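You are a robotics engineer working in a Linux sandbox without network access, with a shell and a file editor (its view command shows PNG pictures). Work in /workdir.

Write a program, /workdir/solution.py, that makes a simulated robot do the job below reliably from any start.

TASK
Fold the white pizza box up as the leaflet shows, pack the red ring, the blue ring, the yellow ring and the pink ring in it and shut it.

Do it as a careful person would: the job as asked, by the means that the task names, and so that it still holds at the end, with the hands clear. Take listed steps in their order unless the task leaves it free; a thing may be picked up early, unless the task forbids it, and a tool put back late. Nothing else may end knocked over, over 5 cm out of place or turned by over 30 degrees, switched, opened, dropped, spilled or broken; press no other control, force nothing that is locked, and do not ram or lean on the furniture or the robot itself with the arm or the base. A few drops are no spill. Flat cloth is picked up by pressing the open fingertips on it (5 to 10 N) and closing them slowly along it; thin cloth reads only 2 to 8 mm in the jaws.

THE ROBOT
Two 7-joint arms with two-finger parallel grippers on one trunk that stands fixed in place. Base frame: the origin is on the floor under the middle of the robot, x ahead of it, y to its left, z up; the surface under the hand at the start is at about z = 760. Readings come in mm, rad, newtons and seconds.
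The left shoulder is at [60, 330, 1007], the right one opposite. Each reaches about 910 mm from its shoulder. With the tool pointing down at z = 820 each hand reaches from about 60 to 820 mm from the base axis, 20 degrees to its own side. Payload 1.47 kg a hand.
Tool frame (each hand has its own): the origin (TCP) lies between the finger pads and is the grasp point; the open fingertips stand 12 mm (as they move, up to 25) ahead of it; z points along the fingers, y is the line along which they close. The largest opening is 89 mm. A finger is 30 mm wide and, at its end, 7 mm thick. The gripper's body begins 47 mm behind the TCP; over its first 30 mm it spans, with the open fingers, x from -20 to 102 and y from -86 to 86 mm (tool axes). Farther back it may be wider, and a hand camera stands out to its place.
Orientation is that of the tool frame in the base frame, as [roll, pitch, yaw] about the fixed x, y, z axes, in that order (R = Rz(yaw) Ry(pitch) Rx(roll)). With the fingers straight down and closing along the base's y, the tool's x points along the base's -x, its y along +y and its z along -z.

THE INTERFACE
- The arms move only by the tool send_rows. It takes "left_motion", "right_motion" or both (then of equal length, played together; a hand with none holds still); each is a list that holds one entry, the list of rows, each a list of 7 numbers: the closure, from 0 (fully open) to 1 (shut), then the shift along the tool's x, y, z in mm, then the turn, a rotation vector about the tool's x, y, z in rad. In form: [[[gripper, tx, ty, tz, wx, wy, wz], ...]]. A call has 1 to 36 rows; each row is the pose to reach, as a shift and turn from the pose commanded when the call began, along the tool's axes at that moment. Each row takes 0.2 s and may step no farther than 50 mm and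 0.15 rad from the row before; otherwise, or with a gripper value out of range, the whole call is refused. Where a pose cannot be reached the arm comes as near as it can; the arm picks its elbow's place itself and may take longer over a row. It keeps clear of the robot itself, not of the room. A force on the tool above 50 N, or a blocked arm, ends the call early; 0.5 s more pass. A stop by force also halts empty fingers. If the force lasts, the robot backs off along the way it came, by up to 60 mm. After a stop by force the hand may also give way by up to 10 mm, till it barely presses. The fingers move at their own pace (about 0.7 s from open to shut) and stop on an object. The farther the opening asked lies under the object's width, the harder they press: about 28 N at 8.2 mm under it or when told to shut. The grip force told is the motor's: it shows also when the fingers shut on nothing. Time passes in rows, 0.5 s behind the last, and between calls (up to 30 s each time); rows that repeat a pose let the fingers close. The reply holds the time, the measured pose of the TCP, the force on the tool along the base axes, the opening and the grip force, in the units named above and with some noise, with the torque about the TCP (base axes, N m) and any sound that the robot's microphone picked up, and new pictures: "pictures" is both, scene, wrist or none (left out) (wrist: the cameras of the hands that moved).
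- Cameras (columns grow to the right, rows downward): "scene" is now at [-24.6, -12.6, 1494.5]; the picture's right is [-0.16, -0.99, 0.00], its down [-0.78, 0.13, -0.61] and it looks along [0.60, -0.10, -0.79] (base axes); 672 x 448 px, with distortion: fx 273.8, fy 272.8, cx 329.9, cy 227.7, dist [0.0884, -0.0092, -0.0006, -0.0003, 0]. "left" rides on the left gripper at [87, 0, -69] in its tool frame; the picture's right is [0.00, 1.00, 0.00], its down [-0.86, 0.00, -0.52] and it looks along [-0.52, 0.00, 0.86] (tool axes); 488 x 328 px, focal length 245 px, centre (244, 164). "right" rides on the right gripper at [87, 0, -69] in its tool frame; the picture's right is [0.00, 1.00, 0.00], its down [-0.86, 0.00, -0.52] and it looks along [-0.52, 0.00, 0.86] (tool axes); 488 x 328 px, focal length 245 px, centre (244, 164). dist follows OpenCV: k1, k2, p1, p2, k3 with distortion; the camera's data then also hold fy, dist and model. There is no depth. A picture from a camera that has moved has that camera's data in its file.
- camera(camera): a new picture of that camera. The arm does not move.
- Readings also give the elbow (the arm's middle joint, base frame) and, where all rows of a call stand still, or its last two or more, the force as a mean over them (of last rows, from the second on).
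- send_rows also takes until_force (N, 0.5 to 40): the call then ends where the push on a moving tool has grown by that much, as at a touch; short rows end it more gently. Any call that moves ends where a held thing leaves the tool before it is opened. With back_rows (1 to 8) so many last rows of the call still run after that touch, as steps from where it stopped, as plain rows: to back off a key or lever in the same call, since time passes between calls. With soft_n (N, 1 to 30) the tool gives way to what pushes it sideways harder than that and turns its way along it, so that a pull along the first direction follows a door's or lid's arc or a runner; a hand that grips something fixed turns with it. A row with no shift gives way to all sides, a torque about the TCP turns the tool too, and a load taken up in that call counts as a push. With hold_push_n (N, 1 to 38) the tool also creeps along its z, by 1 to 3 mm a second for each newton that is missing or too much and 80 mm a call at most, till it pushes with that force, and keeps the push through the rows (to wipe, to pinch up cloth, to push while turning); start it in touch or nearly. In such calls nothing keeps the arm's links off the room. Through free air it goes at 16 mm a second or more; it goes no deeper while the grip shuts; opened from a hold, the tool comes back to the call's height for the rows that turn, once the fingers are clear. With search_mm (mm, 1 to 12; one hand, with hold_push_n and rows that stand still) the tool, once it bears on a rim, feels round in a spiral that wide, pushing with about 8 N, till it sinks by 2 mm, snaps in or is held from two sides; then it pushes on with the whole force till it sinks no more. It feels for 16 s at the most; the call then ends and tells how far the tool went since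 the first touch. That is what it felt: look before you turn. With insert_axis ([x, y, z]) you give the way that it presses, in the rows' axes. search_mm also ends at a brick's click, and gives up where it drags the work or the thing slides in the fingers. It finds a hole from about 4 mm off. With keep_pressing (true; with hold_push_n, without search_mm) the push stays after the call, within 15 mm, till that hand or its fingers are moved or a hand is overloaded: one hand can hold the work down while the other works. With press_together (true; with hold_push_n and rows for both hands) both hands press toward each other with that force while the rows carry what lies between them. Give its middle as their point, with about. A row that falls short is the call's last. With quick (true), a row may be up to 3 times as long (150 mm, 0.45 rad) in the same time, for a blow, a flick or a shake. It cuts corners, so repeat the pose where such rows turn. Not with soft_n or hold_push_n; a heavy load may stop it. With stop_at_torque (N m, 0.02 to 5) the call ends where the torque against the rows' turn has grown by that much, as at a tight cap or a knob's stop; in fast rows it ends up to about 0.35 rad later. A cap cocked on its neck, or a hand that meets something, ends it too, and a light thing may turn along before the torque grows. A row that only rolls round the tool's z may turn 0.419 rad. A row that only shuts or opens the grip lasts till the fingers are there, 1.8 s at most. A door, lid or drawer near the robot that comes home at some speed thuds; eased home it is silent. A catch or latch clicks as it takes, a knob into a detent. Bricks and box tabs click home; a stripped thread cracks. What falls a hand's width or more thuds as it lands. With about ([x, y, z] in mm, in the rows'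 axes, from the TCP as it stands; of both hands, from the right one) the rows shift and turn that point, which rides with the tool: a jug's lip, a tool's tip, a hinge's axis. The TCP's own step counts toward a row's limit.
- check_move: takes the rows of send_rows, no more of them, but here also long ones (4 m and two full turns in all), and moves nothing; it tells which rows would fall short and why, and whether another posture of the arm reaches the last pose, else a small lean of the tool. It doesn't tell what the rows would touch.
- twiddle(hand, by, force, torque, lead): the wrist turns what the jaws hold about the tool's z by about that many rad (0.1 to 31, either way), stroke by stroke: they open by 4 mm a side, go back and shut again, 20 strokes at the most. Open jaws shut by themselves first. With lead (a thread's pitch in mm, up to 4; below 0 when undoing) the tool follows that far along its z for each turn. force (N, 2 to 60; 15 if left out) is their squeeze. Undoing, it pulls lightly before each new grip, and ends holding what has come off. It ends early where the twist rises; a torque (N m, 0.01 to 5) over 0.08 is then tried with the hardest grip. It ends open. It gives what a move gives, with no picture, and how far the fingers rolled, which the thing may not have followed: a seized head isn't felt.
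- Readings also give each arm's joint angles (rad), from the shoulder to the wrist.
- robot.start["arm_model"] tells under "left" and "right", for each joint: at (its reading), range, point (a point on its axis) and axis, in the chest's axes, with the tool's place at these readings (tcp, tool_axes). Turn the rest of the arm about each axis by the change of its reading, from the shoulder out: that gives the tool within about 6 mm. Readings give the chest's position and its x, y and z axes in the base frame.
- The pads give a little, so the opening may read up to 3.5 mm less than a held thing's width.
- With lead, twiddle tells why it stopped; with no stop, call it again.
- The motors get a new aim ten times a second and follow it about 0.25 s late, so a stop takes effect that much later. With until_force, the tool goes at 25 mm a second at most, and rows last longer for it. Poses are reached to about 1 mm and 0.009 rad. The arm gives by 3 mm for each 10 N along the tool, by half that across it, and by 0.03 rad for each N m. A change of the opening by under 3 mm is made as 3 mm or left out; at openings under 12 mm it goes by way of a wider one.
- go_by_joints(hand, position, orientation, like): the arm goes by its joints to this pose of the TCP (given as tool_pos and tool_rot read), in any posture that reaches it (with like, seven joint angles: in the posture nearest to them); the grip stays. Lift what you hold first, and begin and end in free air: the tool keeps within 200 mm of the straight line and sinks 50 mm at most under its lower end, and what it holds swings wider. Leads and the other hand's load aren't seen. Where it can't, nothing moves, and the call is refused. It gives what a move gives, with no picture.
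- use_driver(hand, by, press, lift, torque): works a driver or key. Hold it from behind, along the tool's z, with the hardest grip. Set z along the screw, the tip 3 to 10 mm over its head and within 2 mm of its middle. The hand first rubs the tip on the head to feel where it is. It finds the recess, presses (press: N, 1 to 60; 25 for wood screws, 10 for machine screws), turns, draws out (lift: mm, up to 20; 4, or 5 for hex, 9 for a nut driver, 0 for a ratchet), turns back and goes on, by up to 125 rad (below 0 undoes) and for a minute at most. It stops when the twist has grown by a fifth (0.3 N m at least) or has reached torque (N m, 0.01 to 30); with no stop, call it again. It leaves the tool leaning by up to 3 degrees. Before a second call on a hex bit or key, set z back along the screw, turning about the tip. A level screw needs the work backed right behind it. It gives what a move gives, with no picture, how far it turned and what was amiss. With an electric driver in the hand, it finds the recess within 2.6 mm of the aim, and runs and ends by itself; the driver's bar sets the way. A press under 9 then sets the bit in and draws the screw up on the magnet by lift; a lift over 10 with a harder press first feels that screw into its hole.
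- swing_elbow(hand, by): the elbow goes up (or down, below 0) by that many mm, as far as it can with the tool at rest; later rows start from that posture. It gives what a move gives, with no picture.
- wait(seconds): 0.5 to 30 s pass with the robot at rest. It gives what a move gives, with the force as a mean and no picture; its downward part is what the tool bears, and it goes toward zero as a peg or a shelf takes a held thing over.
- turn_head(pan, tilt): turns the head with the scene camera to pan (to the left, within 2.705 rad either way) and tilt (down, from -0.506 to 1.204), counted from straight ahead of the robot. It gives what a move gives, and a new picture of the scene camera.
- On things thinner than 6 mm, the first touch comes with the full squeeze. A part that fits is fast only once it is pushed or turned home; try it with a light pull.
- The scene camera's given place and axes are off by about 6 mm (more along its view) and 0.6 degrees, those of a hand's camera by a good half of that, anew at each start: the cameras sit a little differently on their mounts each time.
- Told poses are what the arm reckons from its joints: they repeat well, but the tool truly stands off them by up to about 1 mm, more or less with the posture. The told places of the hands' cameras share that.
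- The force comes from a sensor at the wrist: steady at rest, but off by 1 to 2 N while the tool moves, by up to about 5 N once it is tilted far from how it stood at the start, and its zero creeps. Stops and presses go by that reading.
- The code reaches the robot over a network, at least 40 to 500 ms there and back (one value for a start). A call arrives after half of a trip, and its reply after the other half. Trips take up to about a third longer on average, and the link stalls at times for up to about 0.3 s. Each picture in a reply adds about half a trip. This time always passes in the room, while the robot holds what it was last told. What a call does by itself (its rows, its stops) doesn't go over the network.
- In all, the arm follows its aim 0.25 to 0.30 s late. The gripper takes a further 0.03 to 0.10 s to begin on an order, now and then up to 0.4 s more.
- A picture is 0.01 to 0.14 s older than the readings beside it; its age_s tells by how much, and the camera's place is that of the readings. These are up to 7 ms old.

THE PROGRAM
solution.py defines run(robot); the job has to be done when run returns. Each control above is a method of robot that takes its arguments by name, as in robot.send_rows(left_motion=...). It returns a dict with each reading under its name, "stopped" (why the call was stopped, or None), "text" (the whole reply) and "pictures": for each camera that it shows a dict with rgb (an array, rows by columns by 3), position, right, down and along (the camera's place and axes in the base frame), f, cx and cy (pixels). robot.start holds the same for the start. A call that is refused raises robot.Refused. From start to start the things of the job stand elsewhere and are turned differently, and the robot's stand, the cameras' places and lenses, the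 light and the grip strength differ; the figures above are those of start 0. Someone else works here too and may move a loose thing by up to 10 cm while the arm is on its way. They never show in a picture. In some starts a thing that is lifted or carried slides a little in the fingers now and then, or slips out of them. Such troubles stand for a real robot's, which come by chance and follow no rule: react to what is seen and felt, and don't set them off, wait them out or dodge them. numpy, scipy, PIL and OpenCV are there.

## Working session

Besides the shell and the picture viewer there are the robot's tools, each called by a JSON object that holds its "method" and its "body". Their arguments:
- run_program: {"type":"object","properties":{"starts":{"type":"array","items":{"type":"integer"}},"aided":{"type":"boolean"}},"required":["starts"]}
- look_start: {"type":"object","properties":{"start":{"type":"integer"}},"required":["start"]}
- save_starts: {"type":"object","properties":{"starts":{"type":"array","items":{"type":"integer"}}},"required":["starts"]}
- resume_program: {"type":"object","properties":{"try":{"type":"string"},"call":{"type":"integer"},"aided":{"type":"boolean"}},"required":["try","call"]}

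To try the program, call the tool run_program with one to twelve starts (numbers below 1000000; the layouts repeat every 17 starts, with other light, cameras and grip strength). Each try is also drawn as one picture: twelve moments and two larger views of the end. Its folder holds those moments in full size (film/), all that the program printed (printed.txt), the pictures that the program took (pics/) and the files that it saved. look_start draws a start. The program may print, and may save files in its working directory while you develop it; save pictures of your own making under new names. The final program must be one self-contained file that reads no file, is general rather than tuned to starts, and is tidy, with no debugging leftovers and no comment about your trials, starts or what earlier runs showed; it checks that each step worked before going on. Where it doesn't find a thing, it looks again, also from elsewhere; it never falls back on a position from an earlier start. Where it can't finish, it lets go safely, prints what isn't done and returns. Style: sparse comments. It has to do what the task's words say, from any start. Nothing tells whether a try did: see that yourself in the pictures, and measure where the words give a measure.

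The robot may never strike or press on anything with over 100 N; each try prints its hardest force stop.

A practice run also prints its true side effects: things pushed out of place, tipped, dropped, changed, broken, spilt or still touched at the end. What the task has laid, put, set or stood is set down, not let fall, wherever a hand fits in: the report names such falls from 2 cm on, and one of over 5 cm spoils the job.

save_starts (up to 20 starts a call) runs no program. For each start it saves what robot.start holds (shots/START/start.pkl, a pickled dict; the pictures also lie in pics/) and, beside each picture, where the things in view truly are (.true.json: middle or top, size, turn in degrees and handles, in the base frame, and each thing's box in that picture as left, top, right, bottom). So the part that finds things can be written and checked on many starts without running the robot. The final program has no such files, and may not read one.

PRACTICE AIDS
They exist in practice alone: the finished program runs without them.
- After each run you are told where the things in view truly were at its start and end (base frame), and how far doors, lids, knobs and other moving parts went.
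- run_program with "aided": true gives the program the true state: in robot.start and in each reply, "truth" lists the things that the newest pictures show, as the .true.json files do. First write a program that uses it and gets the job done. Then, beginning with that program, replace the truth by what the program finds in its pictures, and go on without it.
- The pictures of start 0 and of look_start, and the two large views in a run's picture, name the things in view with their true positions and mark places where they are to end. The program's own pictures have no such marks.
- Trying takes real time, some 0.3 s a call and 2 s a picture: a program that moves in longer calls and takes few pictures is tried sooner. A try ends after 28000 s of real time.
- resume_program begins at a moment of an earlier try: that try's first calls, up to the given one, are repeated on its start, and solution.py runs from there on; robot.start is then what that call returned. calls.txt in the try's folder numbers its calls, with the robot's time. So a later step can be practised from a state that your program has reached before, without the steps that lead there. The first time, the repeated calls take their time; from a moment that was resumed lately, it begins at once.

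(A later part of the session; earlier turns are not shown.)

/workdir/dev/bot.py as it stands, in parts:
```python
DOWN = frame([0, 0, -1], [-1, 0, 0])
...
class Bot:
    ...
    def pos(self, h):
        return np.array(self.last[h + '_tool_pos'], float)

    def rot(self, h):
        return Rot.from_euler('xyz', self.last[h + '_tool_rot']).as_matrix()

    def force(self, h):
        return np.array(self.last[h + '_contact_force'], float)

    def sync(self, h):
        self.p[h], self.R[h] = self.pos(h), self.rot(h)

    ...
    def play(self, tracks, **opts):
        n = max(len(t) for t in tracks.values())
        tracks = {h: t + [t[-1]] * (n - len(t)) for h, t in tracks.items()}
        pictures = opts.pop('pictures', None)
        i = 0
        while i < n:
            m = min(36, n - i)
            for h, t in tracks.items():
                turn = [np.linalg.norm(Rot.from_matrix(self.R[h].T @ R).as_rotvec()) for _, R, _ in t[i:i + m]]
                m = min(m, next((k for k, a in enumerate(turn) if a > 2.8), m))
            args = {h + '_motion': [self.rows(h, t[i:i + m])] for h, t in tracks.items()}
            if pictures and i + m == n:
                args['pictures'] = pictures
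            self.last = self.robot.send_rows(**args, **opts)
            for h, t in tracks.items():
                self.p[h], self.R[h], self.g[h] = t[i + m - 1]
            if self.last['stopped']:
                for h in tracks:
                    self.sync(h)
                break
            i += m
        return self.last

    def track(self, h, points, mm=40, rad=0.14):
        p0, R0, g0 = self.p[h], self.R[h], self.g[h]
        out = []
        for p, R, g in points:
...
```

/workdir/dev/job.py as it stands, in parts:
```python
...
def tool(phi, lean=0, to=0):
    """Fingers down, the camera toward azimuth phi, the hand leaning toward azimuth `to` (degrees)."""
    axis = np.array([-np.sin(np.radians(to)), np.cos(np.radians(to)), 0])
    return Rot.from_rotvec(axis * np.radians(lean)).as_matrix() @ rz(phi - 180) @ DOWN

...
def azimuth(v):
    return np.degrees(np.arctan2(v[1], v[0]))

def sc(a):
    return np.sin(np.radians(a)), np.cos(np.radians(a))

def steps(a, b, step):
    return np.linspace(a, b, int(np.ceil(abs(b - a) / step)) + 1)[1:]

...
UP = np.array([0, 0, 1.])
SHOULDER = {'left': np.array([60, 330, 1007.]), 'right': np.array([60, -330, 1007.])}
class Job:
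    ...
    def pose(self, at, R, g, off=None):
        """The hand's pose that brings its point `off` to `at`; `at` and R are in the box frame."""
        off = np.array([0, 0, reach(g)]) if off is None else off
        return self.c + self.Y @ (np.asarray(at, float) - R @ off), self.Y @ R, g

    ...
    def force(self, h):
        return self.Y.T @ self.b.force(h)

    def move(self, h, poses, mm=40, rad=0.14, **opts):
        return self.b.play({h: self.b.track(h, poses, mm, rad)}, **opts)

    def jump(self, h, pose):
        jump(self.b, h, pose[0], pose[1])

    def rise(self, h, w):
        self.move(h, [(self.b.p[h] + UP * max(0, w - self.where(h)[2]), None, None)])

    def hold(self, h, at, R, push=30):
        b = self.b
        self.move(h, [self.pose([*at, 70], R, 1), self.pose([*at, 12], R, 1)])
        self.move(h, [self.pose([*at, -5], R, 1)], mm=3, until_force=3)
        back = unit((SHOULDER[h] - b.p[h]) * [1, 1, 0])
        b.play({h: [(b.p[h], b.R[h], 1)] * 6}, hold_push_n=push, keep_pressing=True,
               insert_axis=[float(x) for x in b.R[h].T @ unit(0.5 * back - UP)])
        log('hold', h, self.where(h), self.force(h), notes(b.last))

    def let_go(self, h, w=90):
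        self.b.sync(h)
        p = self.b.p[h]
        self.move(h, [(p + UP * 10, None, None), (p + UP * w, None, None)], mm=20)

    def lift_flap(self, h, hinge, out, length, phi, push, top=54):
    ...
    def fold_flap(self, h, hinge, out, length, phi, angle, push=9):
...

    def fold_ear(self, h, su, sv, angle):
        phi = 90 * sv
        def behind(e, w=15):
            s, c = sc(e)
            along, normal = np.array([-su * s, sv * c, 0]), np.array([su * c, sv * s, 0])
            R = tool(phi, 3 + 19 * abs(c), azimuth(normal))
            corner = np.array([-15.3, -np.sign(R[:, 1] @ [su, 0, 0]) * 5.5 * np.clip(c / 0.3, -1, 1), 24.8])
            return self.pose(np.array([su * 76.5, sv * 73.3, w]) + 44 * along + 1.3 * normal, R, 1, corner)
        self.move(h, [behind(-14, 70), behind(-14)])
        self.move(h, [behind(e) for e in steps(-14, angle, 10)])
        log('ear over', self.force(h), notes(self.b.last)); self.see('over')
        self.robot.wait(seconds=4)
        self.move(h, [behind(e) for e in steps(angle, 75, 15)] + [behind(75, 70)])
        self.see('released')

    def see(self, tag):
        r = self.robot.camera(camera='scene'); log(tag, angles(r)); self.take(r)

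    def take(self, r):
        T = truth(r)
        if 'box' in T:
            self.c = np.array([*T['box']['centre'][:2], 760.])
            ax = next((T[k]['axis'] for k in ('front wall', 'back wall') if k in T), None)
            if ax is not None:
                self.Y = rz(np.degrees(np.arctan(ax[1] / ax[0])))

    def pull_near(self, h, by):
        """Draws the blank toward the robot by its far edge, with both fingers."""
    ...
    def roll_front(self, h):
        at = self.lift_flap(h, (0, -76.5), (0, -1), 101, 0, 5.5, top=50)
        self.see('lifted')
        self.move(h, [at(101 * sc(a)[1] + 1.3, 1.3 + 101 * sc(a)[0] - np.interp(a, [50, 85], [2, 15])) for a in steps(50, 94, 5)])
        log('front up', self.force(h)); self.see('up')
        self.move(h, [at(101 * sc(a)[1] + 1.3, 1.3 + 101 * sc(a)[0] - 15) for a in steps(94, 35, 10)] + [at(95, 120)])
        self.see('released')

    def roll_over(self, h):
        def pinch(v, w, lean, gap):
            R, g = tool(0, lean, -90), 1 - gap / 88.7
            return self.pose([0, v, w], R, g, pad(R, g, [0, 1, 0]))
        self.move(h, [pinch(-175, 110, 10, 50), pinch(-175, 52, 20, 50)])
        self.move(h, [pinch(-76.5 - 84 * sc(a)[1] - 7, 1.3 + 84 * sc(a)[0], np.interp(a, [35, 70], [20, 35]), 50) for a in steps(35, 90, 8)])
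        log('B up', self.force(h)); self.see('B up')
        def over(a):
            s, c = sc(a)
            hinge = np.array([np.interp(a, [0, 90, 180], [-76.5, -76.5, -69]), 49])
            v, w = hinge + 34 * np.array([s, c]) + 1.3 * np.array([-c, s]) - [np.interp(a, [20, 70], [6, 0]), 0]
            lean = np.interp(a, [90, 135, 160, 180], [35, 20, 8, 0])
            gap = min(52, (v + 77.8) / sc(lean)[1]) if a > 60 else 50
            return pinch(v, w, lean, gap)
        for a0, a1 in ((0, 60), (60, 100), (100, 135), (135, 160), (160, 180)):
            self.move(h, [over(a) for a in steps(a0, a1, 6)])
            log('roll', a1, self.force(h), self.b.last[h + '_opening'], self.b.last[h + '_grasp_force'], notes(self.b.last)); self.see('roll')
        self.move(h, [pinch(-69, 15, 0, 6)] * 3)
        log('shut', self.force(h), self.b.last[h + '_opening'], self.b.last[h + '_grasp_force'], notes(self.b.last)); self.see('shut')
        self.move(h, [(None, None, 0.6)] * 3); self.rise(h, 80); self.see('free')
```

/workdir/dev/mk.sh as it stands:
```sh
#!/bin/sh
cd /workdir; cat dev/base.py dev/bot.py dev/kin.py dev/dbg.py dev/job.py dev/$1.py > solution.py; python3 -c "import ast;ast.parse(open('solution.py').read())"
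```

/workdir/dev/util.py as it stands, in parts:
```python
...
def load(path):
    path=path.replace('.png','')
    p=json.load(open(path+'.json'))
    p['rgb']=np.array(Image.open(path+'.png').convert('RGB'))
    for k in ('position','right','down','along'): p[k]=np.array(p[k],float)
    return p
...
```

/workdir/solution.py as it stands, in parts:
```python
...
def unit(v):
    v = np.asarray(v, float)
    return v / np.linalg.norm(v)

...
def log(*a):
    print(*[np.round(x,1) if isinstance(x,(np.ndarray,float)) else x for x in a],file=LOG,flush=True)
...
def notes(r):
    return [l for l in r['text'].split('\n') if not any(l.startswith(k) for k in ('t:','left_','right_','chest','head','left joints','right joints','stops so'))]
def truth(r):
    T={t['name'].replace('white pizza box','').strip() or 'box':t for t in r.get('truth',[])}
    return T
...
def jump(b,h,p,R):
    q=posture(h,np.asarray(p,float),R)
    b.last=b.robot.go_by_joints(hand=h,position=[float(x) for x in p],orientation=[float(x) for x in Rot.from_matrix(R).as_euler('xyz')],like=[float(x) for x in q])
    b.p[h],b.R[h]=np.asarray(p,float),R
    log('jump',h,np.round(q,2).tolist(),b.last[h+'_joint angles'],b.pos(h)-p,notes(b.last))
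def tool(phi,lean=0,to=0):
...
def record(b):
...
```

```bash
cd /workdir; d=$(ls -d runs/* | tail -1); echo $d; cat $d/log.txt | sed 's/left /l/g; s/right /r/g'; tail -1 $d/calls.txt
```

```text
runs/017_start0
start lback ear=85 lfront ear=-1 lside=76 rside=72 rback ear=86 | box [523.0, 82.0, 761.0] yaw 2.0 tilt 0
hold l[ 0.  24.7  3.5] [ 4.3 -3.2 29.6] []
ear over [-0.1  0.4  0.4] []
over rback ear=86 lback ear=85 rside=72 lside=76 lfront ear=-1 | box [519.0, 79.0, 761.0] yaw 2.0 tilt 0
released rback ear=86 lback ear=85 rside=72 lside=76 lfront ear=-1 | box [519.0, 79.0, 761.0] yaw 2.0 tilt 0
ear over [ 0.4 -0.2 -0.2] []
over lfront ear=145 rback ear=86 lback ear=85 lside=70 rside=72 | box [519.0, 80.0, 761.0] yaw 2.0 tilt 0
released rback ear=86 lback ear=85 rside=72 lfront ear=83 lside=69 | box [519.0, 80.0, 761.0] yaw 2.0 tilt 0
in 24.7 [ -13.4 -179.7   54. ] [ 0.   0.5 -0.3]
up [ -13.9 -165.4   95.3] [0.  0.6 0. ]
up [ -14.3 -139.2  130.3] [ 0.1  0.3 -0.4]
lifted rback ear=86 lback ear=85 rside=72 lside=69 lfront ear=83 | box [519.0, 80.0, 761.0] yaw 2.0 tilt 0
front up [ 0.2  0.4 -0.1]
up rback ear=86 lback ear=85 rside=72 lside=69 lfront ear=83 | box [519.0, 80.0, 761.0] yaw 2.0 tilt 0
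released rback ear=86 lback ear=85 rside=72 lside=69 lfront ear=83 | box [519.0, 80.0, 761.0] yaw 2.0 tilt 0
B up [-0.3  0.7 -0.2]
B up rback ear=86 lback ear=85 rside=72 lside=69 lfront ear=83 | box [519.0, 80.0, 761.0] yaw 2.0 tilt 0
roll 60 [-0.2  0.8 -0.2] 49.9 0.0 []
roll rback ear=86 lback ear=85 lfront ear=83 rside=72 lside=69 | box [519.0, 80.0, 761.0] yaw 2.0 tilt 0
roll 100 [-0.1  0.7 -0.2] 41.5 0.0 []
roll rback ear=86 lfront ear=83 lback ear=85 rside=72 lside=69 | box [519.0, 80.0, 761.0] yaw 2.0 tilt 0
roll 135 [-0.1  0.8 -0.3] 31.6 0.1 []
roll lfront ear=83 rback ear=86 lback ear=85 rside=72 lside=69 | box [519.0, 80.0, 761.0] yaw 2.0 tilt 0
roll 160 [ 0.   0.5 -0.4] 19.1 0.1 []
roll lfront ear=83 rback ear=86 lback ear=85 rside=72 lside=69 | box [519.0, 80.0, 761.0] yaw 2.0 tilt 0
roll 180 [ 0.2  0.3 -0.2] 10.4 0.0 []
roll lfront ear=83 rback ear=86 lback ear=85 rside=72 lside=69 | box [519.0, 80.0, 761.0] yaw 2.0 tilt 0
shut [ 0.3  0.2 -0.3] 5.2 0.1 []
shut lfront ear=83 rback ear=86 lback ear=85 rside=72 lside=69 | box [519.0, 80.0, 761.0] yaw 2.0 tilt 0
free rback ear=86 lback ear=85 lfront ear=83 rside=72 lside=69 | box [519.0, 80.0, 761.0] yaw 2.0 tilt 0
92 181.5 s camera
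```

```bash
cd /workdir; python3 - <<'E'
import json,numpy as np
for l in open('runs/017_start0/rec.jsonl'):
    d=json.loads(l); print(d['h'],np.round(d['q'],2),np.round(np.array(d['p'])-d['cp'],1),np.round(d['p']))
E
```

```text
right [0.46 0.42 0.12 1.98 0.6  0.6  0.04] [ -7.9  -4.3 -24.3] [517.  21. 831.]
right [ 0.82  0.59 -0.41  1.65  0.26  1.    1.86] [ -8.   -3.8 -23.9] [580. -59. 841.]
left [-1.27  0.86  1.46  2.25 -0.49  0.74  0.5 ] [ 0.3 -0.2 -1.3] [519. 194. 870.]
left [-0.9   0.89  1.16  2.22 -0.59  0.48  0.62] [ 0.2 -0.8 -0.1] [522. 119. 793.]
right [ 0.55  1.18 -0.31  0.6   0.31  1.76  1.91] [-13.2  -5.8  30.8] [618. -48. 828.]
right [ 1.02  0.5  -0.39  1.99  0.31  0.36  1.96] [-12.9  -6.4  29.6] [555.  23. 824.]
right [ 0.81  0.43 -0.35  1.76  0.32  0.97  1.85] [-14.3  -4.9  30.5] [549. -29. 883.]
right [ 1.13  0.07 -0.4   2.49 -0.71  0.46  2.88] [-13.2  -5.1  28.9] [408. -59. 826.]
right [ 0.7   0.51 -0.12  1.77  0.38  1.07  1.91] [-12.6  -5.8  29.1] [466.  18. 823.]
right [ 0.82  0.16 -0.22  2.14  0.16  0.74  2.04] [-13.7  -5.   29.6] [468. -30. 882.]
right [ 0.58  0.35 -0.08  2.06  0.1   0.7   0.39] [-13.4  -5.8  30.6] [512. -75. 816.]
right [ 0.57  0.37 -0.08  2.07  0.11  0.68  0.39] [-13.4  -5.9  30.3] [512. -75. 805.]
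right [ 0.59  0.33 -0.07  2.03  0.09  0.75  0.42] [-13.3  -5.9  29.9] [511. -66. 834.]
right [ 0.6   0.28 -0.07  1.97  0.08  0.86  0.46] [-13.8  -5.3  30.2] [510. -51. 876.]
right [ 0.63  0.27 -0.05  1.87  0.06  0.96  0.51] [-14.2  -4.   29.9] [509. -25. 911.]
right [ 0.74  0.4  -0.07  1.73  0.07  0.98  0.6 ] [-14.2  -4.5  29. ] [506.  39. 897.]
right [ 0.62  0.19 -0.1   1.92  0.07  1.    0.45] [-14.4  -3.6  29.8] [510. -61. 931.]
right [ 0.43  0.19 -0.12  2.2   0.53  0.72 -0.12] [-13.6  -4.3  30.4] [ 514. -130.  856.]
right [ 0.41  0.22 -0.    2.13  0.87  0.74 -0.28] [-13.6  -5.2  29.1] [510. -42. 879.]
right [ 0.45  0.3   0.04  2.09  0.91  0.68 -0.26] [-12.8  -4.7  29.7] [510.  -7. 861.]
right [ 0.49  0.34  0.03  2.07  0.85  0.63 -0.2 ] [-13.   -5.5  29.6] [509.   2. 843.]
right [ 0.63  0.38 -0.07  2.02  0.54  0.63  0.11] [-12.5  -6.   28.9] [509.   3. 833.]
right [ 0.77  0.42 -0.18  1.93  0.25  0.74  0.4 ] [-12.4  -5.8  29.3] [510.   3. 831.]
right [ 0.88  0.47 -0.27  1.85  0.13  0.84  0.52] [-12.9  -5.6  28.8] [509.   2. 829.]
right [ 0.88  0.47 -0.26  1.85  0.13  0.84  0.52] [-12.8  -5.5  29.7] [509.   3. 830.]
right [ 0.88  0.47 -0.26  1.85  0.14  0.84  0.52] [-12.5  -5.8  29.2] [509.   2. 830.]
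right [ 0.88  0.41 -0.27  1.82  0.11  0.92  0.53] [-13.3  -5.2  28.4] [509.   3. 864.]
```

View /workdir/runs/017_start0/film.png

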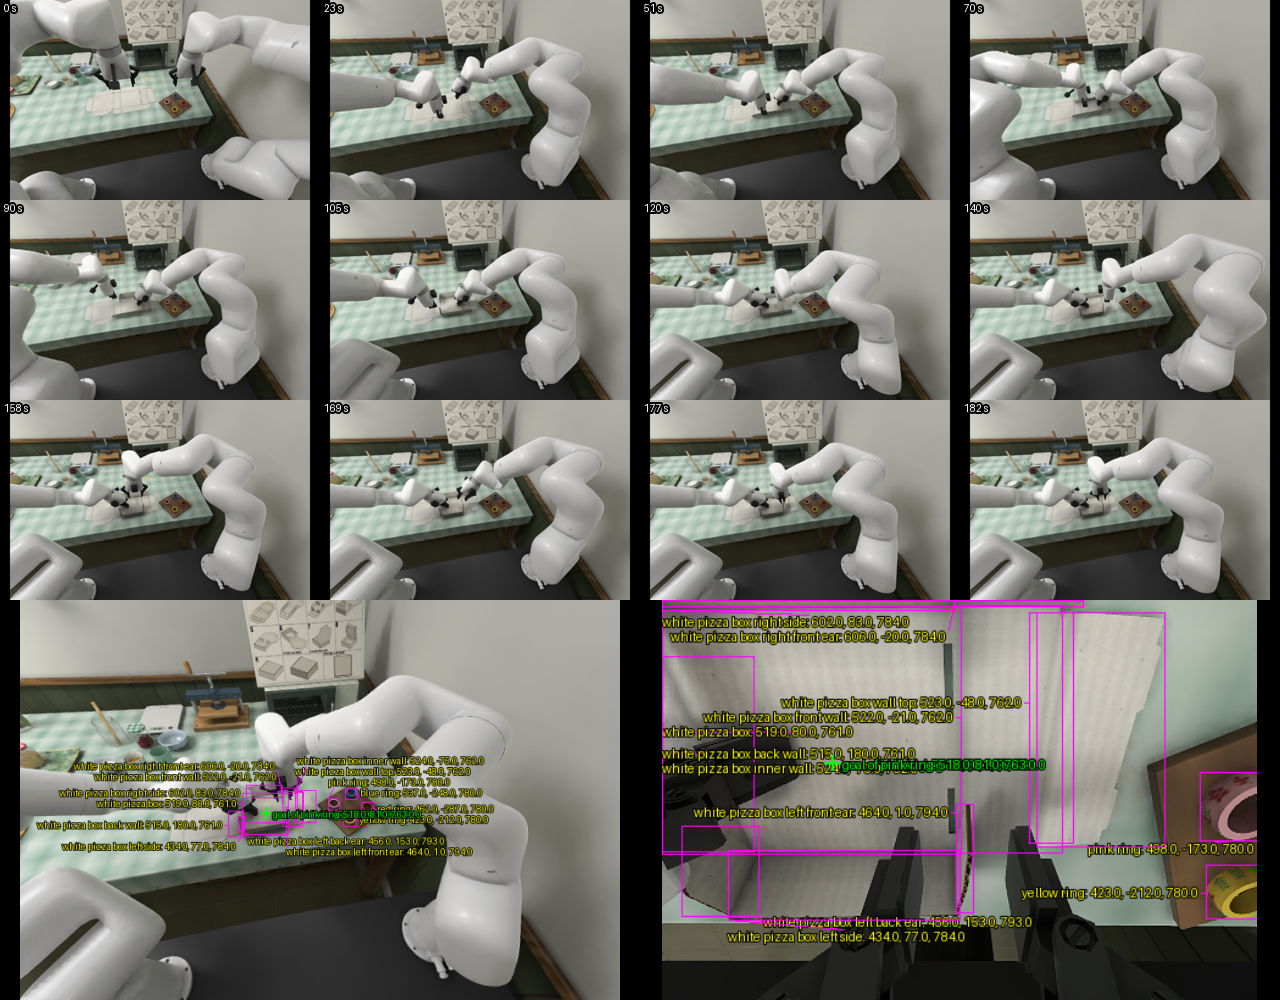

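```bash
cd /workdir; cat > dev/fake.py <<'E'
# offline dry run: python3 dev/fake.py x y yaw  -> reach margins of every call of solution.py
import sys,pickle,os,traceback
import numpy as np
from scipy.spatial.transform import Rotation as Rot
os.chdir('/tmp')
G={}; exec(compile(open('/workdir/solution.py').read(),'solution.py','exec'),G)
class Fake:
    class Refused(Exception): pass
    def __init__(s,x,y,yaw):
        st=pickle.load(open('/workdir/shots/0/start.pkl','rb'))
        s.q={h:np.array(st[h+'_joint angles']) for h in ('left','right')}
        s.p={};s.R={};s.g={'left':0,'right':0};s.t=0;s.box=(x,y,yaw);s.n=0
        for h in s.q: s.p[h],s.R[h]=G['fk'](h,s.q[h])[:2]
        s.start=s.reply()
    def reply(s,stopped=None):
        x,y,yaw=s.box
        r=dict(t=s.t,stopped=stopped,text='',pictures={},truth=[dict(name='white pizza box',centre=[x,y,761],yaw=yaw,tilt=0),dict(name='white pizza box front wall',axis=[-np.cos(np.radians(yaw)),-np.sin(np.radians(yaw)),0],now=0)])
        for h in s.q:
            r.update({h+'_tool_pos':s.p[h].copy(),h+'_tool_rot':Rot.from_matrix(s.R[h]).as_euler('xyz'),h+'_contact_force':np.zeros(3),h+'_moment':np.zeros(3),h+'_opening':88.7*(1-s.g[h]),h+'_grasp_force':0,h+'_joint angles':s.q[h].tolist()})
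        return r
    def who(s): return '>'.join(f.name+':'+str(f.lineno) for f in traceback.extract_stack() if f.filename=='solution.py' and f.name not in('play','p2','move','go'))
    def send_rows(s,until_force=None,**k):
        s.n+=1; stopped=None; s.t+=0.7
        for h in s.q:
            if h+'_motion' not in k: continue
            rows=np.array(k[h+'_motion'][0]); assert len(rows)<=36
            p0,R0=s.p[h],s.R[h]; worst=[9,9,0,0]; prev=np.zeros(7)
            for r in rows:
                assert np.linalg.norm(r[1:4]-prev[1:4])<=50 and 0<=r[0]<=1,(r,s.who())
                assert np.linalg.norm((Rot.from_rotvec(prev[4:]).inv()*Rot.from_rotvec(r[4:])).as_rotvec())<=0.15 or np.abs(r[4:6]).max()<1e-6; prev=r
                p,R=p0+R0@r[1:4],R0@Rot.from_rotvec(r[4:]).as_matrix()
                s.p[h],s.R[h],s.g[h]=p,R,r[0]
                q=G['ik'](h,p,R,s.q[h])
                if q is None: worst[2]+=1
                else:
                    s.q[h]=q; worst[0]=min(worst[0],q[3]); worst[1]=min(worst[1],np.minimum(q-G['J_LO'],G['J_HI']-q).min()); worst[3]=min(worst[3],G['fk'](h,q)[2][3][1])
                if until_force and p[2]+R[2,2]*G['reach'](r[0])<760: stopped='touch';break
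            if worst[2] or worst[0]<0.95 or worst[1]<0.3 or worst[3]<-370: print(s.n,h,s.who(),np.round(worst,2),np.round(s.q[h],2))
        s.t+=0.2*len(rows)
        return s.reply(stopped)
    def go_by_joints(s,hand,position,orientation,like):
        s.p[hand],s.R[hand],s.q[hand]=np.array(position),Rot.from_euler('xyz',orientation).as_matrix(),np.array(like); s.t+=4; return s.reply()
    def camera(s,camera): return s.reply()
    def wait(s,seconds): s.t+=seconds+.2; return s.reply()
a=[float(x) for x in sys.argv[1:]]
for i in range(0,len(a),3):
    print('==',a[i:i+3]); f=Fake(*a[i:i+3]); G['run'](f); print('time',round(f.t),'calls',f.n)
E
python3 - <<'E'
s=open('dev/bot.py').read()
s=s.replace("""            if self.last['stopped']:
                for h in tracks:
                    self.sync(h)
                break
""","""            for h in tracks:
                astray = np.linalg.norm(self.pos(h) - self.p[h]) > 2 + np.linalg.norm(self.force(h))
                if self.last['stopped'] or astray and not opts.get('hold_push_n'):
                    if not self.last['stopped']: log('ASTRAY', h, self.pos(h) - self.p[h], self.force(h))
                    self.sync(h)
            if notes(self.last): log('   note', notes(self.last))
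            if self.last['stopped']:
                break
""")
open('dev/bot.py','w').write(s)
s=open('dev/job.py').read()
s=s.replace('''        self.b.sync(h)
        p = self.b.p[h]
        self.move(h, [(p + UP * 10, None, None), (p + UP * w, None, None)], mm=20)
''','''        b = self.b
        self.move(h, [(b.p[h] - self.press_axis(h) * 36, None, None)], mm=8)
        b.sync(h)
        self.rise(h, w)

    def press_axis(self, h):
        return unit(0.5 * unit((SHOULDER[h] - self.b.p[h]) * [1, 1, 0]) - UP)
''')
s=s.replace('''        back = unit((SHOULDER[h] - b.p[h]) * [1, 1, 0])
''','').replace("unit(0.5 * back - UP)","self.press_axis(h)")
old=s[s.index('    def fold_ear'):s.index('    def see(')]
new='''    def fold_ear(self, h, su, sv, angle):
        phi = 90 * sv
        def behind(e, w):
            s, c = sc(e)
            along, normal = np.array([-su * s, sv * c, 0]), np.array([su * c, sv * s, 0])
            R = tool(phi, 12 * max(0, -c) + 3 * max(0, s), azimuth(normal))
            corner = np.array([-15.3, -np.sign(R[:, 1] @ [su, 0, 0]) * 5.5 * np.clip(c / 0.3, -1, 1), 24.8])
            return self.pose(np.array([su * 76.5, sv * 73.3, w]) + 44 * along + 1.3 * normal, R, 1, corner)
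        self.move(h, [behind(-40, 70), behind(-40, 30)])
        self.move(h, [behind(e, np.interp(e, [60, angle], [30, 11])) for e in steps(-40, angle, 11)])
        log('ear over', self.force(h)); self.see('over')
        self.robot.wait(seconds=4)
        self.move(h, [behind(e, 11) for e in steps(angle, 70, 15)] + [behind(70, 75)])
        self.see('released')

'''
s=s.replace(old,new)
open('dev/job.py','w').write(s)
E
cat > dev/m3.py <<'E'

def run(robot):
    j = Job(robot); b = j.b; record(b); j.take(robot.start)
    b.play({'left': b.track('left', [(j.pose([-40, 120, 200], DOWN, .2)[0], None, 0.2)]), 'right': b.track('right', [(j.pose([-30, -200, 250], DOWN, 1)[0], None, 1)])})
    if j.c[0] > 535: j.pull_near('left', min(70, j.c[0] - 515)); j.move('left', [j.pose([-100, 60, 80], tool(90), .2)])
    else: j.jump('left', j.pose([-100, 60, 80], tool(90), .2))
    R = tool(0, 25, -90)
    j.jump('right', j.pose([0, -45, 80], R, 1))
    j.hold('right', (0, -45), R)
    j.fold_flap('left', (-76.5, 40), (-1, 0), 47.7, 90, 147)
    j.fold_flap('left', (76.5, 40), (1, 0), 47.7, 90, 152)
    j.fold_ear('left', 1, 1, 152)
    j.fold_ear('left', -1, 1, 152)
    j.let_go('right', 70)
    R = tool(0, 30, 90)
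    b.play({'right': b.track('right', [j.pose([60, -140, 80], tool(-90), 1)]), 'left': b.track('left', [j.pose([0, 100, 90], R, 1)])})
    j.hold('left', (0, 25), R)
    j.fold_ear('right', 1, -1, 152)
    j.fold_ear('right', -1, -1, 152)
    j.roll_front('right')
    j.roll_over('right')
E
dev/mk.sh m3; python3 dev/fake.py 530 0 5 530 106 -5 495 100 0
```

```text
== [530.0, 0.0, 5.0]
1 right run:391 [   1.86    0.19    0.   -357.33] [ 0.55 -0.01 -0.28  1.86 -0.    1.29 -2.87]
time 161 calls 55
== [530.0, 106.0, -5.0]
1 left run:391 [1.92 0.16 0.   0.  ] [ 0.64 -0.07 -0.4   2.08 -0.03  1.13 -2.89]
time 161 calls 55
== [495.0, 100.0, 0.0]
1 left run:391 [1.94 0.26 0.   0.  ] [ 0.67 -0.22 -0.37  2.22 -0.09  1.12 -2.8 ]
time 161 calls 55
```

```bash
cd /workdir; cat > dev/last.sh <<'E'
#!/bin/sh
cd /workdir; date; for d in $(ls -d runs/* | tail -${1:-1}); do echo "## $d $(tail -1 $d/calls.txt)"; sed 's/left /L/g; s/right /R/g; s/front /f/g; s/back /b/g; s/\.0,/,/g; s/ tilt 0//; s/  */ /g' $d/log.txt; done
E
chmod +x dev/last.sh
```

```text
(no output)
```

{"method": "run_program", "body": {"starts": [1,2], "aided": true}}

```text
start 1: the program ran to its end; ended at 184 s after 92 calls; force stops 0; side effects: ring box is still touched; picture: runs/018_start1/film.png
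truly, at the start (base frame, mm): white pizza box middle [599.0, 0.0, 761.0], turned 3.0 degrees; red ring middle [683.0, -318.0, 780.0], turned 140.0 degrees; white pizza box inside top [599.0, 2.0, 763.0], turned 3.0 degrees; blue ring middle [618.0, -263.0, 780.0], turned 140.0 degrees; yellow ring middle [628.0, -383.0, 780.0], turned 140.0 degrees; pink ring middle [563.0, -328.0, 780.0], turned 140.0 degrees; napkin ring board middle [623.0, -323.0, 766.0], turned 140.0 degrees; white pizza box left side middle [498.0, -5.0, 761.0], turned to 0.0 degrees (shut 90.0, open 0.0); white pizza box left back ear middle [493.0, 95.0, 761.0], turned to 0.0 degrees (shut 90.0, open 0.0); white pizza box left front ear middle [504.0, -108.0, 761.0], turned to -0.0 degrees (shut 90.0, open 0.0); white pizza box inner wall middle [607.0, -155.0, 761.0], turned to -0.0 degrees (shut 90.0, open 0.0); white pizza box back wall middle [594.0, 101.0, 761.0], turned to -0.0 degrees (shut 90.0, open 0.0); white pizza box front wall middle [604.0, -101.0, 761.0], turned to -0.0 degrees (shut 90.0, open 0.0); white pizza box wall top middle [605.0, -128.0, 761.0], turned to -0.0 degrees (shut 90.0, open 0.0); white pizza box left lid wing middle [498.0, 194.0, 761.0], turned to 0.0 degrees (shut 90.0, open 0.0); white pizza box lid middle [589.0, 196.0, 761.0], turned to -0.0 degrees (shut 90.0, open 0.0)
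truly, at the end (base frame, mm): white pizza box middle [528.0, -4.0, 761.0], turned 3.0 degrees; red ring middle [683.0, -318.0, 780.0], turned 140.0 degrees; white pizza box inside top [528.0, -2.0, 763.0], turned 3.0 degrees; blue ring middle [618.0, -263.0, 780.0], turned 140.0 degrees; yellow ring middle [628.0, -383.0, 780.0], turned 140.0 degrees; pink ring middle [563.0, -328.0, 780.0], turned 140.0 degrees; white pizza box left back ear middle [470.0, 68.0, 790.0], turned to 86.2 degrees (shut 90.0, open 0.0); white pizza box back wall middle [522.0, 96.0, 761.0], turned to 0.2 degrees (shut 90.0, open 0.0); white pizza box right back ear middle [579.0, 74.0, 791.0], turned to 86.0 degrees (shut 90.0, open 0.0); white pizza box left side middle [447.0, -9.0, 785.0], turned to 80.0 degrees (shut 90.0, open 0.0); white pizza box left front ear middle [480.0, -82.0, 790.0], turned to 86.8 degrees (shut 90.0, open 0.0); white pizza box right front ear middle [585.0, -76.0, 792.0], turned to 86.4 degrees (shut 90.0, open 0.0); white pizza box right side middle [610.0, 0.0, 785.0], turned to 76.7 degrees (shut 90.0, open 0.0); white pizza box front wall middle [533.0, -105.0, 762.0], turned to 0.4 degrees (shut 90.0, open 0.0); white pizza box wall top middle [535.0, -132.0, 762.0], turned to -0.4 degrees (shut 90.0, open 0.0); white pizza box inner wall middle [536.0, -159.0, 762.0], turned to -0.4 degrees (shut 90.0, open 0.0)
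truly, parts that move: white pizza box left side turns from 90 (shut) to 0 (open) degrees: 0 at the start, 0 to 139 on the way, 80 at the end; white pizza box left back ear turns from 90 (shut) to 0 (open) degrees: 0 at the start, -9.3 to 149.7 on the way, 86.2 at the end; white pizza box left front ear turns from 90 (shut) to 0 (open) degrees: -0 at the start, -9.4 to 150.4 on the way, 86.8 at the end; white pizza box inner wall turns from 90 (shut) to 0 (open) degrees: -0 at the start, -0.4 to 9.3 on the way, -0.4 at the end; white pizza box back wall turns from 90 (shut) to 0 (open) degrees: -0 at the start, -0 to 0.2 on the way, 0.2 at the end; white pizza box front wall turns from 90 (shut) to 0 (open) degrees: -0 at the start, -0 to 13.9 on the way, 0.4 at the end; white pizza box wall top turns from 90 (shut) to 0 (open) degrees: -0 at the start, -0.4 to 10.4 on the way, -0.4 at the end; white pizza box left lid wing turns from 90 (shut) to 0 (open) degrees: 0 at the start, 0 to 0 on the way, 0 at the end

start 2: the program ran to its end; ended at 193 s after 86 calls; force stops 0; side effects: ring box is still touched; picture: runs/018_start2/film.png
truly, at the start (base frame, mm): white pizza box middle [496.0, 101.0, 761.0], turned -4.0 degrees; red ring middle [596.0, -242.0, 780.0], turned 81.0 degrees; white pizza box inside top [496.0, 103.0, 763.0], turned -4.0 degrees; blue ring middle [610.0, -159.0, 780.0], turned 81.0 degrees; yellow ring middle [512.0, -229.0, 780.0], turned 81.0 degrees; pink ring middle [526.0, -145.0, 780.0], turned 81.0 degrees; white pizza box left side middle [395.0, 108.0, 761.0], turned to 0.0 degrees (shut 90.0, open 0.0); white pizza box left front ear middle [389.0, 5.0, 761.0], turned to -0.0 degrees (shut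 90.0, open 0.0); white pizza box left back ear middle [402.0, 208.0, 761.0], turned to 0.0 degrees (shut 90.0, open 0.0); white pizza box front wall middle [489.0, 1.0, 761.0], turned to -0.0 degrees (shut 90.0, open 0.0); white pizza box back wall middle [502.0, 202.0, 761.0], turned to -0.0 degrees (shut 90.0, open 0.0); white pizza box wall top middle [487.0, -27.0, 761.0], turned to -0.0 degrees (shut 90.0, open 0.0); white pizza box inner wall middle [485.0, -54.0, 761.0], turned to -0.0 degrees (shut 90.0, open 0.0); white pizza box left lid wing middle [419.0, 306.0, 761.0], turned to 0.0 degrees (shut 90.0, open 0.0); white pizza box right side middle [596.0, 95.0, 761.0], turned to 0.0 degrees (shut 90.0, open 0.0); white pizza box lid middle [508.0, 297.0, 761.0], turned to -0.0 degrees (shut 90.0, open 0.0)
truly, at the end (base frame, mm): white pizza box middle [494.0, 102.0, 761.0], turned -3.0 degrees; red ring middle [596.0, -242.0, 780.0], turned 81.0 degrees; white pizza box inside top [495.0, 103.0, 763.0], turned -3.0 degrees; blue ring middle [610.0, -159.0, 780.0], turned 81.0 degrees; yellow ring middle [512.0, -229.0, 780.0], turned 81.0 degrees; pink ring middle [526.0, -145.0, 780.0], turned 81.0 degrees; white pizza box left back ear middle [445.0, 179.0, 790.0], turned to 87.5 degrees (shut 90.0, open 0.0); white pizza box back wall middle [501.0, 202.0, 761.0], turned to 0.2 degrees (shut 90.0, open 0.0); white pizza box left side middle [414.0, 107.0, 785.0], turned to 80.4 degrees (shut 90.0, open 0.0); white pizza box left front ear middle [438.0, 30.0, 790.0], turned to 85.9 degrees (shut 90.0, open 0.0); white pizza box front wall middle [488.0, 1.0, 762.0], turned to 0.5 degrees (shut 90.0, open 0.0); white pizza box right side middle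 [595.0, 96.0, 765.0], turned to 8.4 degrees (shut 90.0, open 0.0); white pizza box wall top middle [487.0, -26.0, 762.0], turned to -0.7 degrees (shut 90.0, open 0.0); white pizza box right back ear middle [601.0, 196.0, 765.0], turned to 0.0 degrees (shut 90.0, open 0.0); white pizza box inner wall middle [485.0, -53.0, 762.0], turned to -0.4 degrees (shut 90.0, open 0.0); white pizza box right front ear middle [588.0, -7.0, 765.0], turned to 0.0 degrees (shut 90.0, open 0.0)
truly, parts that move: white pizza box left side turns from 90 (shut) to 0 (open) degrees: 0 at the start, 0 to 138.5 on the way, 80.4 at the end; white pizza box left front ear turns from 90 (shut) to 0 (open) degrees: -0 at the start, -8.2 to 148.2 on the way, 85.9 at the end; white pizza box left back ear turns from 90 (shut) to 0 (open) degrees: 0 at the start, -8.2 to 150.9 on the way, 87.5 at the end; white pizza box front wall turns from 90 (shut) to 0 (open) degrees: -0 at the start, -0 to 13.4 on the way, 0.5 at the end; white pizza box back wall turns from 90 (shut) to 0 (open) degrees: -0 at the start, -0 to 0.2 on the way, 0.2 at the end; white pizza box wall top turns from 90 (shut) to 0 (open) degrees: -0 at the start, -0.7 to 10.9 on the way, -0.7 at the end; white pizza box inner wall turns from 90 (shut) to 0 (open) degrees: -0 at the start, -0.4 to 9.7 on the way, -0.4 at the end; white pizza box left lid wing turns from 90 (shut) to 0 (open) degrees: 0 at the start, 0 to 0 on the way, 0 at the end
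```

```bash
cd /workdir; dev/last.sh 2
```

```text
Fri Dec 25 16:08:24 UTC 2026
## runs/018_start1 92 183.8 s camera
jump L[0.47, 0.98, -0.08, 0.97, -0.03, 1.01, 0.49] [0.473, 0.988, -0.099, 0.962, -0.014, 1.009, 0.48] [ 0.1 0.1 -0.3] []
 note ["stopped in row 7 (Lhand): the force on the tool changed by as much as was asked; the commanded pose now lies on the row's line, as far along as the tool got"]
pull 0.2 [1.1 0.1 0.9]
pulled | box [529, -4, 762.0] yaw 3.0
jump R[0.33, 0.3, 0.07, 2.05, 0.6, 0.73, -0.09] [0.332, 0.295, 0.075, 2.047, 0.597, 0.731, -0.086] [ 0.2 -0.1 0.2] []
 note ["stopped in row 5 (Rhand): the force on the tool changed by as much as was asked; the commanded pose now lies on the row's line, as far along as the tool got"]
hold R[ -0.2 -45.3 3. ] [ 2.3 2.7 30. ] []
 note ["stopped in row 4 (Lhand): the force on the tool changed by as much as was asked; the commanded pose now lies on the row's line, as far along as the tool got"]
in 0.3 [-123.2 39.4 -0.1] [-7.8 1. 4.6]
up [-119.7 40. 15.1] [-10.7 0. -1.3]
up [-104.7 40. 36.9] [-8.2 1.8 3.8]
over [-4.5 0.2 7.5]
over Lside=138 Lfear=-5 Lbear=-5 | box [529, -5, 761.0] yaw 3.0
released Lside=80 Lbear=-1 Lfear=-1 | box [529, -5, 761.0] yaw 3.0
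 note ["stopped in row 5 (Lhand): the force on the tool changed by as much as was asked; the commanded pose now lies on the row's line, as far along as the tool got"]
in 0.6 [123.4 40. 1.6] [ 8.8 -1.3 -0.7]
up [117.5 40.8 21. ] [ 8.7 -0.3 -1.2]
up [100.6 39.3 37.6] [ 0.2 0.3 -0.1]
over [2.7 1.1 6.9]
over Rside=136 Rfear=-2 Rbear=-2 Lfear=-1 Lside=80 Lbear=-1 | box [528, -5, 761.0] yaw 3.0
ASTRAY L[ 1. -1.3 -1.8] [ 0. 0. -0.1]
released Rside=79 Rbear=-1 Lfear=-1 Rfear=-1 Lside=80 Lbear=-1 | box [528, -5, 761.0] yaw 3.0
ear over [-0.3 0.2 -0.2]
over Rbear=149 Rside=78 Lfear=-1 Rfear=-1 Lside=80 Lbear=-1 | box [528, -5, 761.0] yaw 3.0
released Rbear=86 Lfear=-1 Rfear=-1 Lside=80 Rside=77 | box [528, -5, 761.0] yaw 3.0
ear over [0.5 0.9 0.4]
over Lbear=150 Lside=80 Lfear=-1 Rfear=-1 Rside=77 Rbear=86 | box [528, -5, 761.0] yaw 3.0
released Lbear=86 Lfear=-1 Rfear=-1 Lside=79 Rside=77 Rbear=86 | box [528, -5, 761.0] yaw 3.0
ASTRAY R[-10.5 -6. -24.1] [ 0.2 0.6 -0.9]
 note ["stopped in row 5 (Lhand): the force on the tool changed by as much as was asked; the commanded pose now lies on the row's line, as far along as the tool got"]
hold L[ 0.4 26.1 3.7] [ 2.4 -3. 30. ] []
ear over [-0. -0.5 -0.3]
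over Rfear=148 Lbear=86 Rside=80 Rbear=86 Lside=79 Lfear=-1 | box [528, -5, 761.0] yaw 3.0
released Lbear=86 Rbear=86 Rfear=86 Lside=79 Rside=77 Lfear=-1 | box [528, -5, 761.0] yaw 3.0
ear over [ 1. -0.4 0.3]
over Lfear=150 Lbear=86 Lside=81 Rbear=86 Rside=77 Rfear=86 | box [528, -5, 761.0] yaw 3.0
released Lbear=86 Rbear=86 Lfear=87 Lside=80 Rside=77 Rfear=86 | box [528, -5, 761.0] yaw 3.0
 note ["stopped in row 6 (Rhand): the force on the tool changed by as much as was asked; the commanded pose now lies on the row's line, as far along as the tool got"]
in 0.3 [ 0.4 -176.5 -0.1] [-0.9 -3.1 2. ]
up [ 0. -166.1 39.8] [ 1. -4.3 -0.4]
up [ 0.2 -137.4 75.6] [ 0.5 -0.1 0. ]
lifted Lbear=86 Rbear=86 Rfear=86 Lfear=87 Lside=80 Rside=77 | box [528, -4, 761.0] yaw 3.0
fup [ 0.1 0.5 -0.2]
up Lbear=86 Rbear=86 Lside=80 Rside=77 Rfear=86 Lfear=87 | box [528, -4, 761.0] yaw 3.0
released Lbear=86 Rbear=86 Lside=80 Rside=77 Lfear=87 Rfear=86 | box [528, -4, 761.0] yaw 3.0
B up [ 0.5 0.2 -0.6]
B up Lbear=86 Rbear=86 Rfear=86 Lside=80 Lfear=87 Rside=77 | box [528, -4, 761.0] yaw 3.0
roll 60 [ 0.2 0.2 -0.7] 50.4 0.1 []
roll Lbear=86 Rfear=86 Lfear=87 Rbear=86 Lside=80 Rside=77 | box [528, -4, 761.0] yaw 3.0
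roll 100 [ 0.6 0.6 -0.6] 42.0 0.1 []
roll Lfear=87 Rfear=86 Lbear=86 Rbear=86 Lside=80 Rside=77 | box [528, -4, 761.0] yaw 3.0
roll 135 [ 0.4 0.2 -0.5] 30.9 0.0 []
roll Lfear=87 Rfear=86 Lbear=86 Rbear=86 Lside=80 Rside=77 | box [528, -4, 761.0] yaw 3.0
roll 160 [-0.2 0.3 -0.1] 19.9 0.1 []
roll Lfear=87 Rfear=86 Lbear=86 Rbear=86 Lside=80 Rside=77 | box [528, -4, 761.0] yaw 3.0
roll 180 [-0.2 0. -0.4] 10.1 0.1 []
roll Lfear=87 Rfear=86 Lbear=86 Rbear=86 Lside=80 Rside=77 | box [528, -4, 761.0] yaw 3.0
shut [ 0.2 0.3 -0.2] 6.3 0.1 []
shut Lfear=87 Rfear=86 Lbear=86 Rbear=86 Lside=80 Rside=77 | box [528, -4, 761.0] yaw 3.0
free Lbear=86 Rbear=86 Lside=80 Lfear=87 Rfear=86 Rside=77 | box [528, -4, 761.0] yaw 3.0
## runs/018_start2 86 193.0 s camera
jump L[0.44, -0.14, 0, 2.53, 0, 0.75, 1.94] [0.414, -0.136, 0.031, 2.531, 0.005, 0.75, 1.939] [ 0.6 -0. 0.2] []
jump R[0.58, 0.32, 0.06, 2.05, 0.6, 0.56, 0.23] [0.59, 0.318, 0.059, 2.049, 0.595, 0.56, 0.241] [0.4 0.6 0.4] []
 note ["stopped in row 5 (Rhand): the force on the tool changed by as much as was asked; the commanded pose now lies on the row's line, as far along as the tool got"]
hold R[ 0.5 -45.1 3.1] [ 3.1 3.7 29. ] []
 note ["stopped in row 6 (Lhand): the force on the tool changed by as much as was asked; the commanded pose now lies on the row's line, as far along as the tool got"]
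in 0.1 [-123.1 39.8 -0.6] [-8.5 -0.6 5.7]
up [-119.6 40.5 15.2] [-9.7 -1.9 -1.1]
up [-104.5 40.8 36.6] [-8.2 0. 3.4]
over [-4.7 -0.1 6.7]
over Lside=138 Lfear=-6 Lbear=-6 | box [496, 101, 761.0] yaw -4.0
released Lside=80 Lbear=-1 Lfear=-1 | box [496, 101, 761.0] yaw -4.0
 note ["stopped in row 7 (Lhand): the force on the tool changed by as much as was asked; the commanded pose now lies on the row's line, as far along as the tool got"]
in 0.4 [123.5 40.6 1.6] [ 9.2 -0.5 -0.4]
up [117. 41.5 20.6] [ 8.5 0.1 -0.8]
up [100.1 40.4 36.5] [ 0. 0. -0.1]
over [-0.1 0.1 0.2]
over Lfear=-1 Lside=80 Rside=8 Lbear=-1 | box [495, 101, 761.0] yaw -3.0
released Lfear=-1 Rside=8 Lside=80 Lbear=-1 | box [495, 101, 761.0] yaw -3.0
ear over [-0.1 0.3 -0.2]
over Rside=8 Lfear=-1 Lside=80 Lbear=-1 | box [495, 101, 761.0] yaw -3.0
released Lfear=-1 Lside=80 Rside=8 | box [495, 101, 761.0] yaw -3.0
ear over [0.6 0.3 0.4]
over Lbear=151 Lside=81 Lfear=-1 Rside=8 | box [495, 101, 761.0] yaw -3.0
released Lbear=88 Lfear=-1 Lside=80 Rside=8 | box [495, 101, 761.0] yaw -3.0
ASTRAY R[-10.3 -8. -25.8] [ 0. 0. -0.2]
 note ["stopped in row 5 (Lhand): the force on the tool changed by as much as was asked; the commanded pose now lies on the row's line, as far along as the tool got"]
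hold L[-0.1 25.4 3.2] [-0.2 -3.6 32.2] []
ear over [ 0.2 -0.3 0.1]
over Lbear=88 Rside=8 Lside=80 Lfear=-1 | box [495, 101, 761.0] yaw -3.0
released Lbear=88 Lside=80 Rside=8 Lfear=-1 | box [495, 101, 761.0] yaw -3.0
ear over [ 0.4 -0.1 0.2]
over Lfear=148 Lbear=88 Lside=82 Rside=8 | box [494, 101, 761.0] yaw -3.0
released Lbear=88 Lfear=86 Lside=80 Rside=8 | box [494, 101, 761.0] yaw -3.0
 note ["stopped in row 7 (Rhand): the force on the tool changed by as much as was asked; the commanded pose now lies on the row's line, as far along as the tool got"]
in 0.1 [ 1. -176. -0.2] [ 0.9 -3.7 3. ]
up [ 0.7 -166.2 39.1] [ 0.3 -4.8 0.7]
up [ 0.2 -137.4 76.1] [-0. 0.2 0. ]
lifted Lbear=88 Lside=80 Lfear=86 wall top=-1 Rside=8 | box [494, 101, 761.0] yaw -3.0
fup [ 0. -0.1 0.2]
up Lbear=88 Lside=80 Lfear=86 Rside=8 wall top=-1 | box [494, 102, 761.0] yaw -3.0
released Lbear=88 Lside=80 Rside=8 Lfear=86 wall top=-1 | box [494, 102, 761.0] yaw -3.0
B up [0.1 0. 0.2]
B up Lbear=88 wall top=-1 Lfear=86 Lside=80 Rside=8 | box [494, 102, 761.0] yaw -3.0
roll 60 [0.1 0.1 0.1] 50.0 0.0 []
roll Lbear=88 Lfear=86 wall top=-1 Lside=80 Rside=8 | box [494, 102, 761.0] yaw -3.0
roll 100 [-0. 0.1 0.4] 41.6 0.1 []
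roll Lfear=86 Lbear=88 wall top=-1 Lside=80 Rside=8 | box [494, 102, 761.0] yaw -3.0
roll 135 [0.2 0. 0.2] 32.4 0.1 []
roll Lfear=86 Lbear=88 wall top=-1 Lside=80 Rside=8 | box [494, 102, 761.0] yaw -3.0
roll 160 [ 0.1 -0.3 0. ] 20.0 0.0 []
roll Lfear=86 Lbear=88 wall top=-1 Lside=80 Rside=8 | box [494, 102, 761.0] yaw -3.0
roll 180 [0. 0. 0.] 9.6 0.0 []
roll Lfear=86 Lbear=88 wall top=-1 Lside=80 Rside=8 | box [494, 102, 761.0] yaw -3.0
shut [ 0.1 -0.1 0.1] 5.2 0.0 []
shut Lfear=86 Lbear=88 wall top=-1 Lside=80 Rside=8 | box [494, 102, 761.0] yaw -3.0
free Lbear=88 Lside=80 Lfear=86 Rside=8 wall top=-1 | box [494, 102, 761.0] yaw -3.0
```

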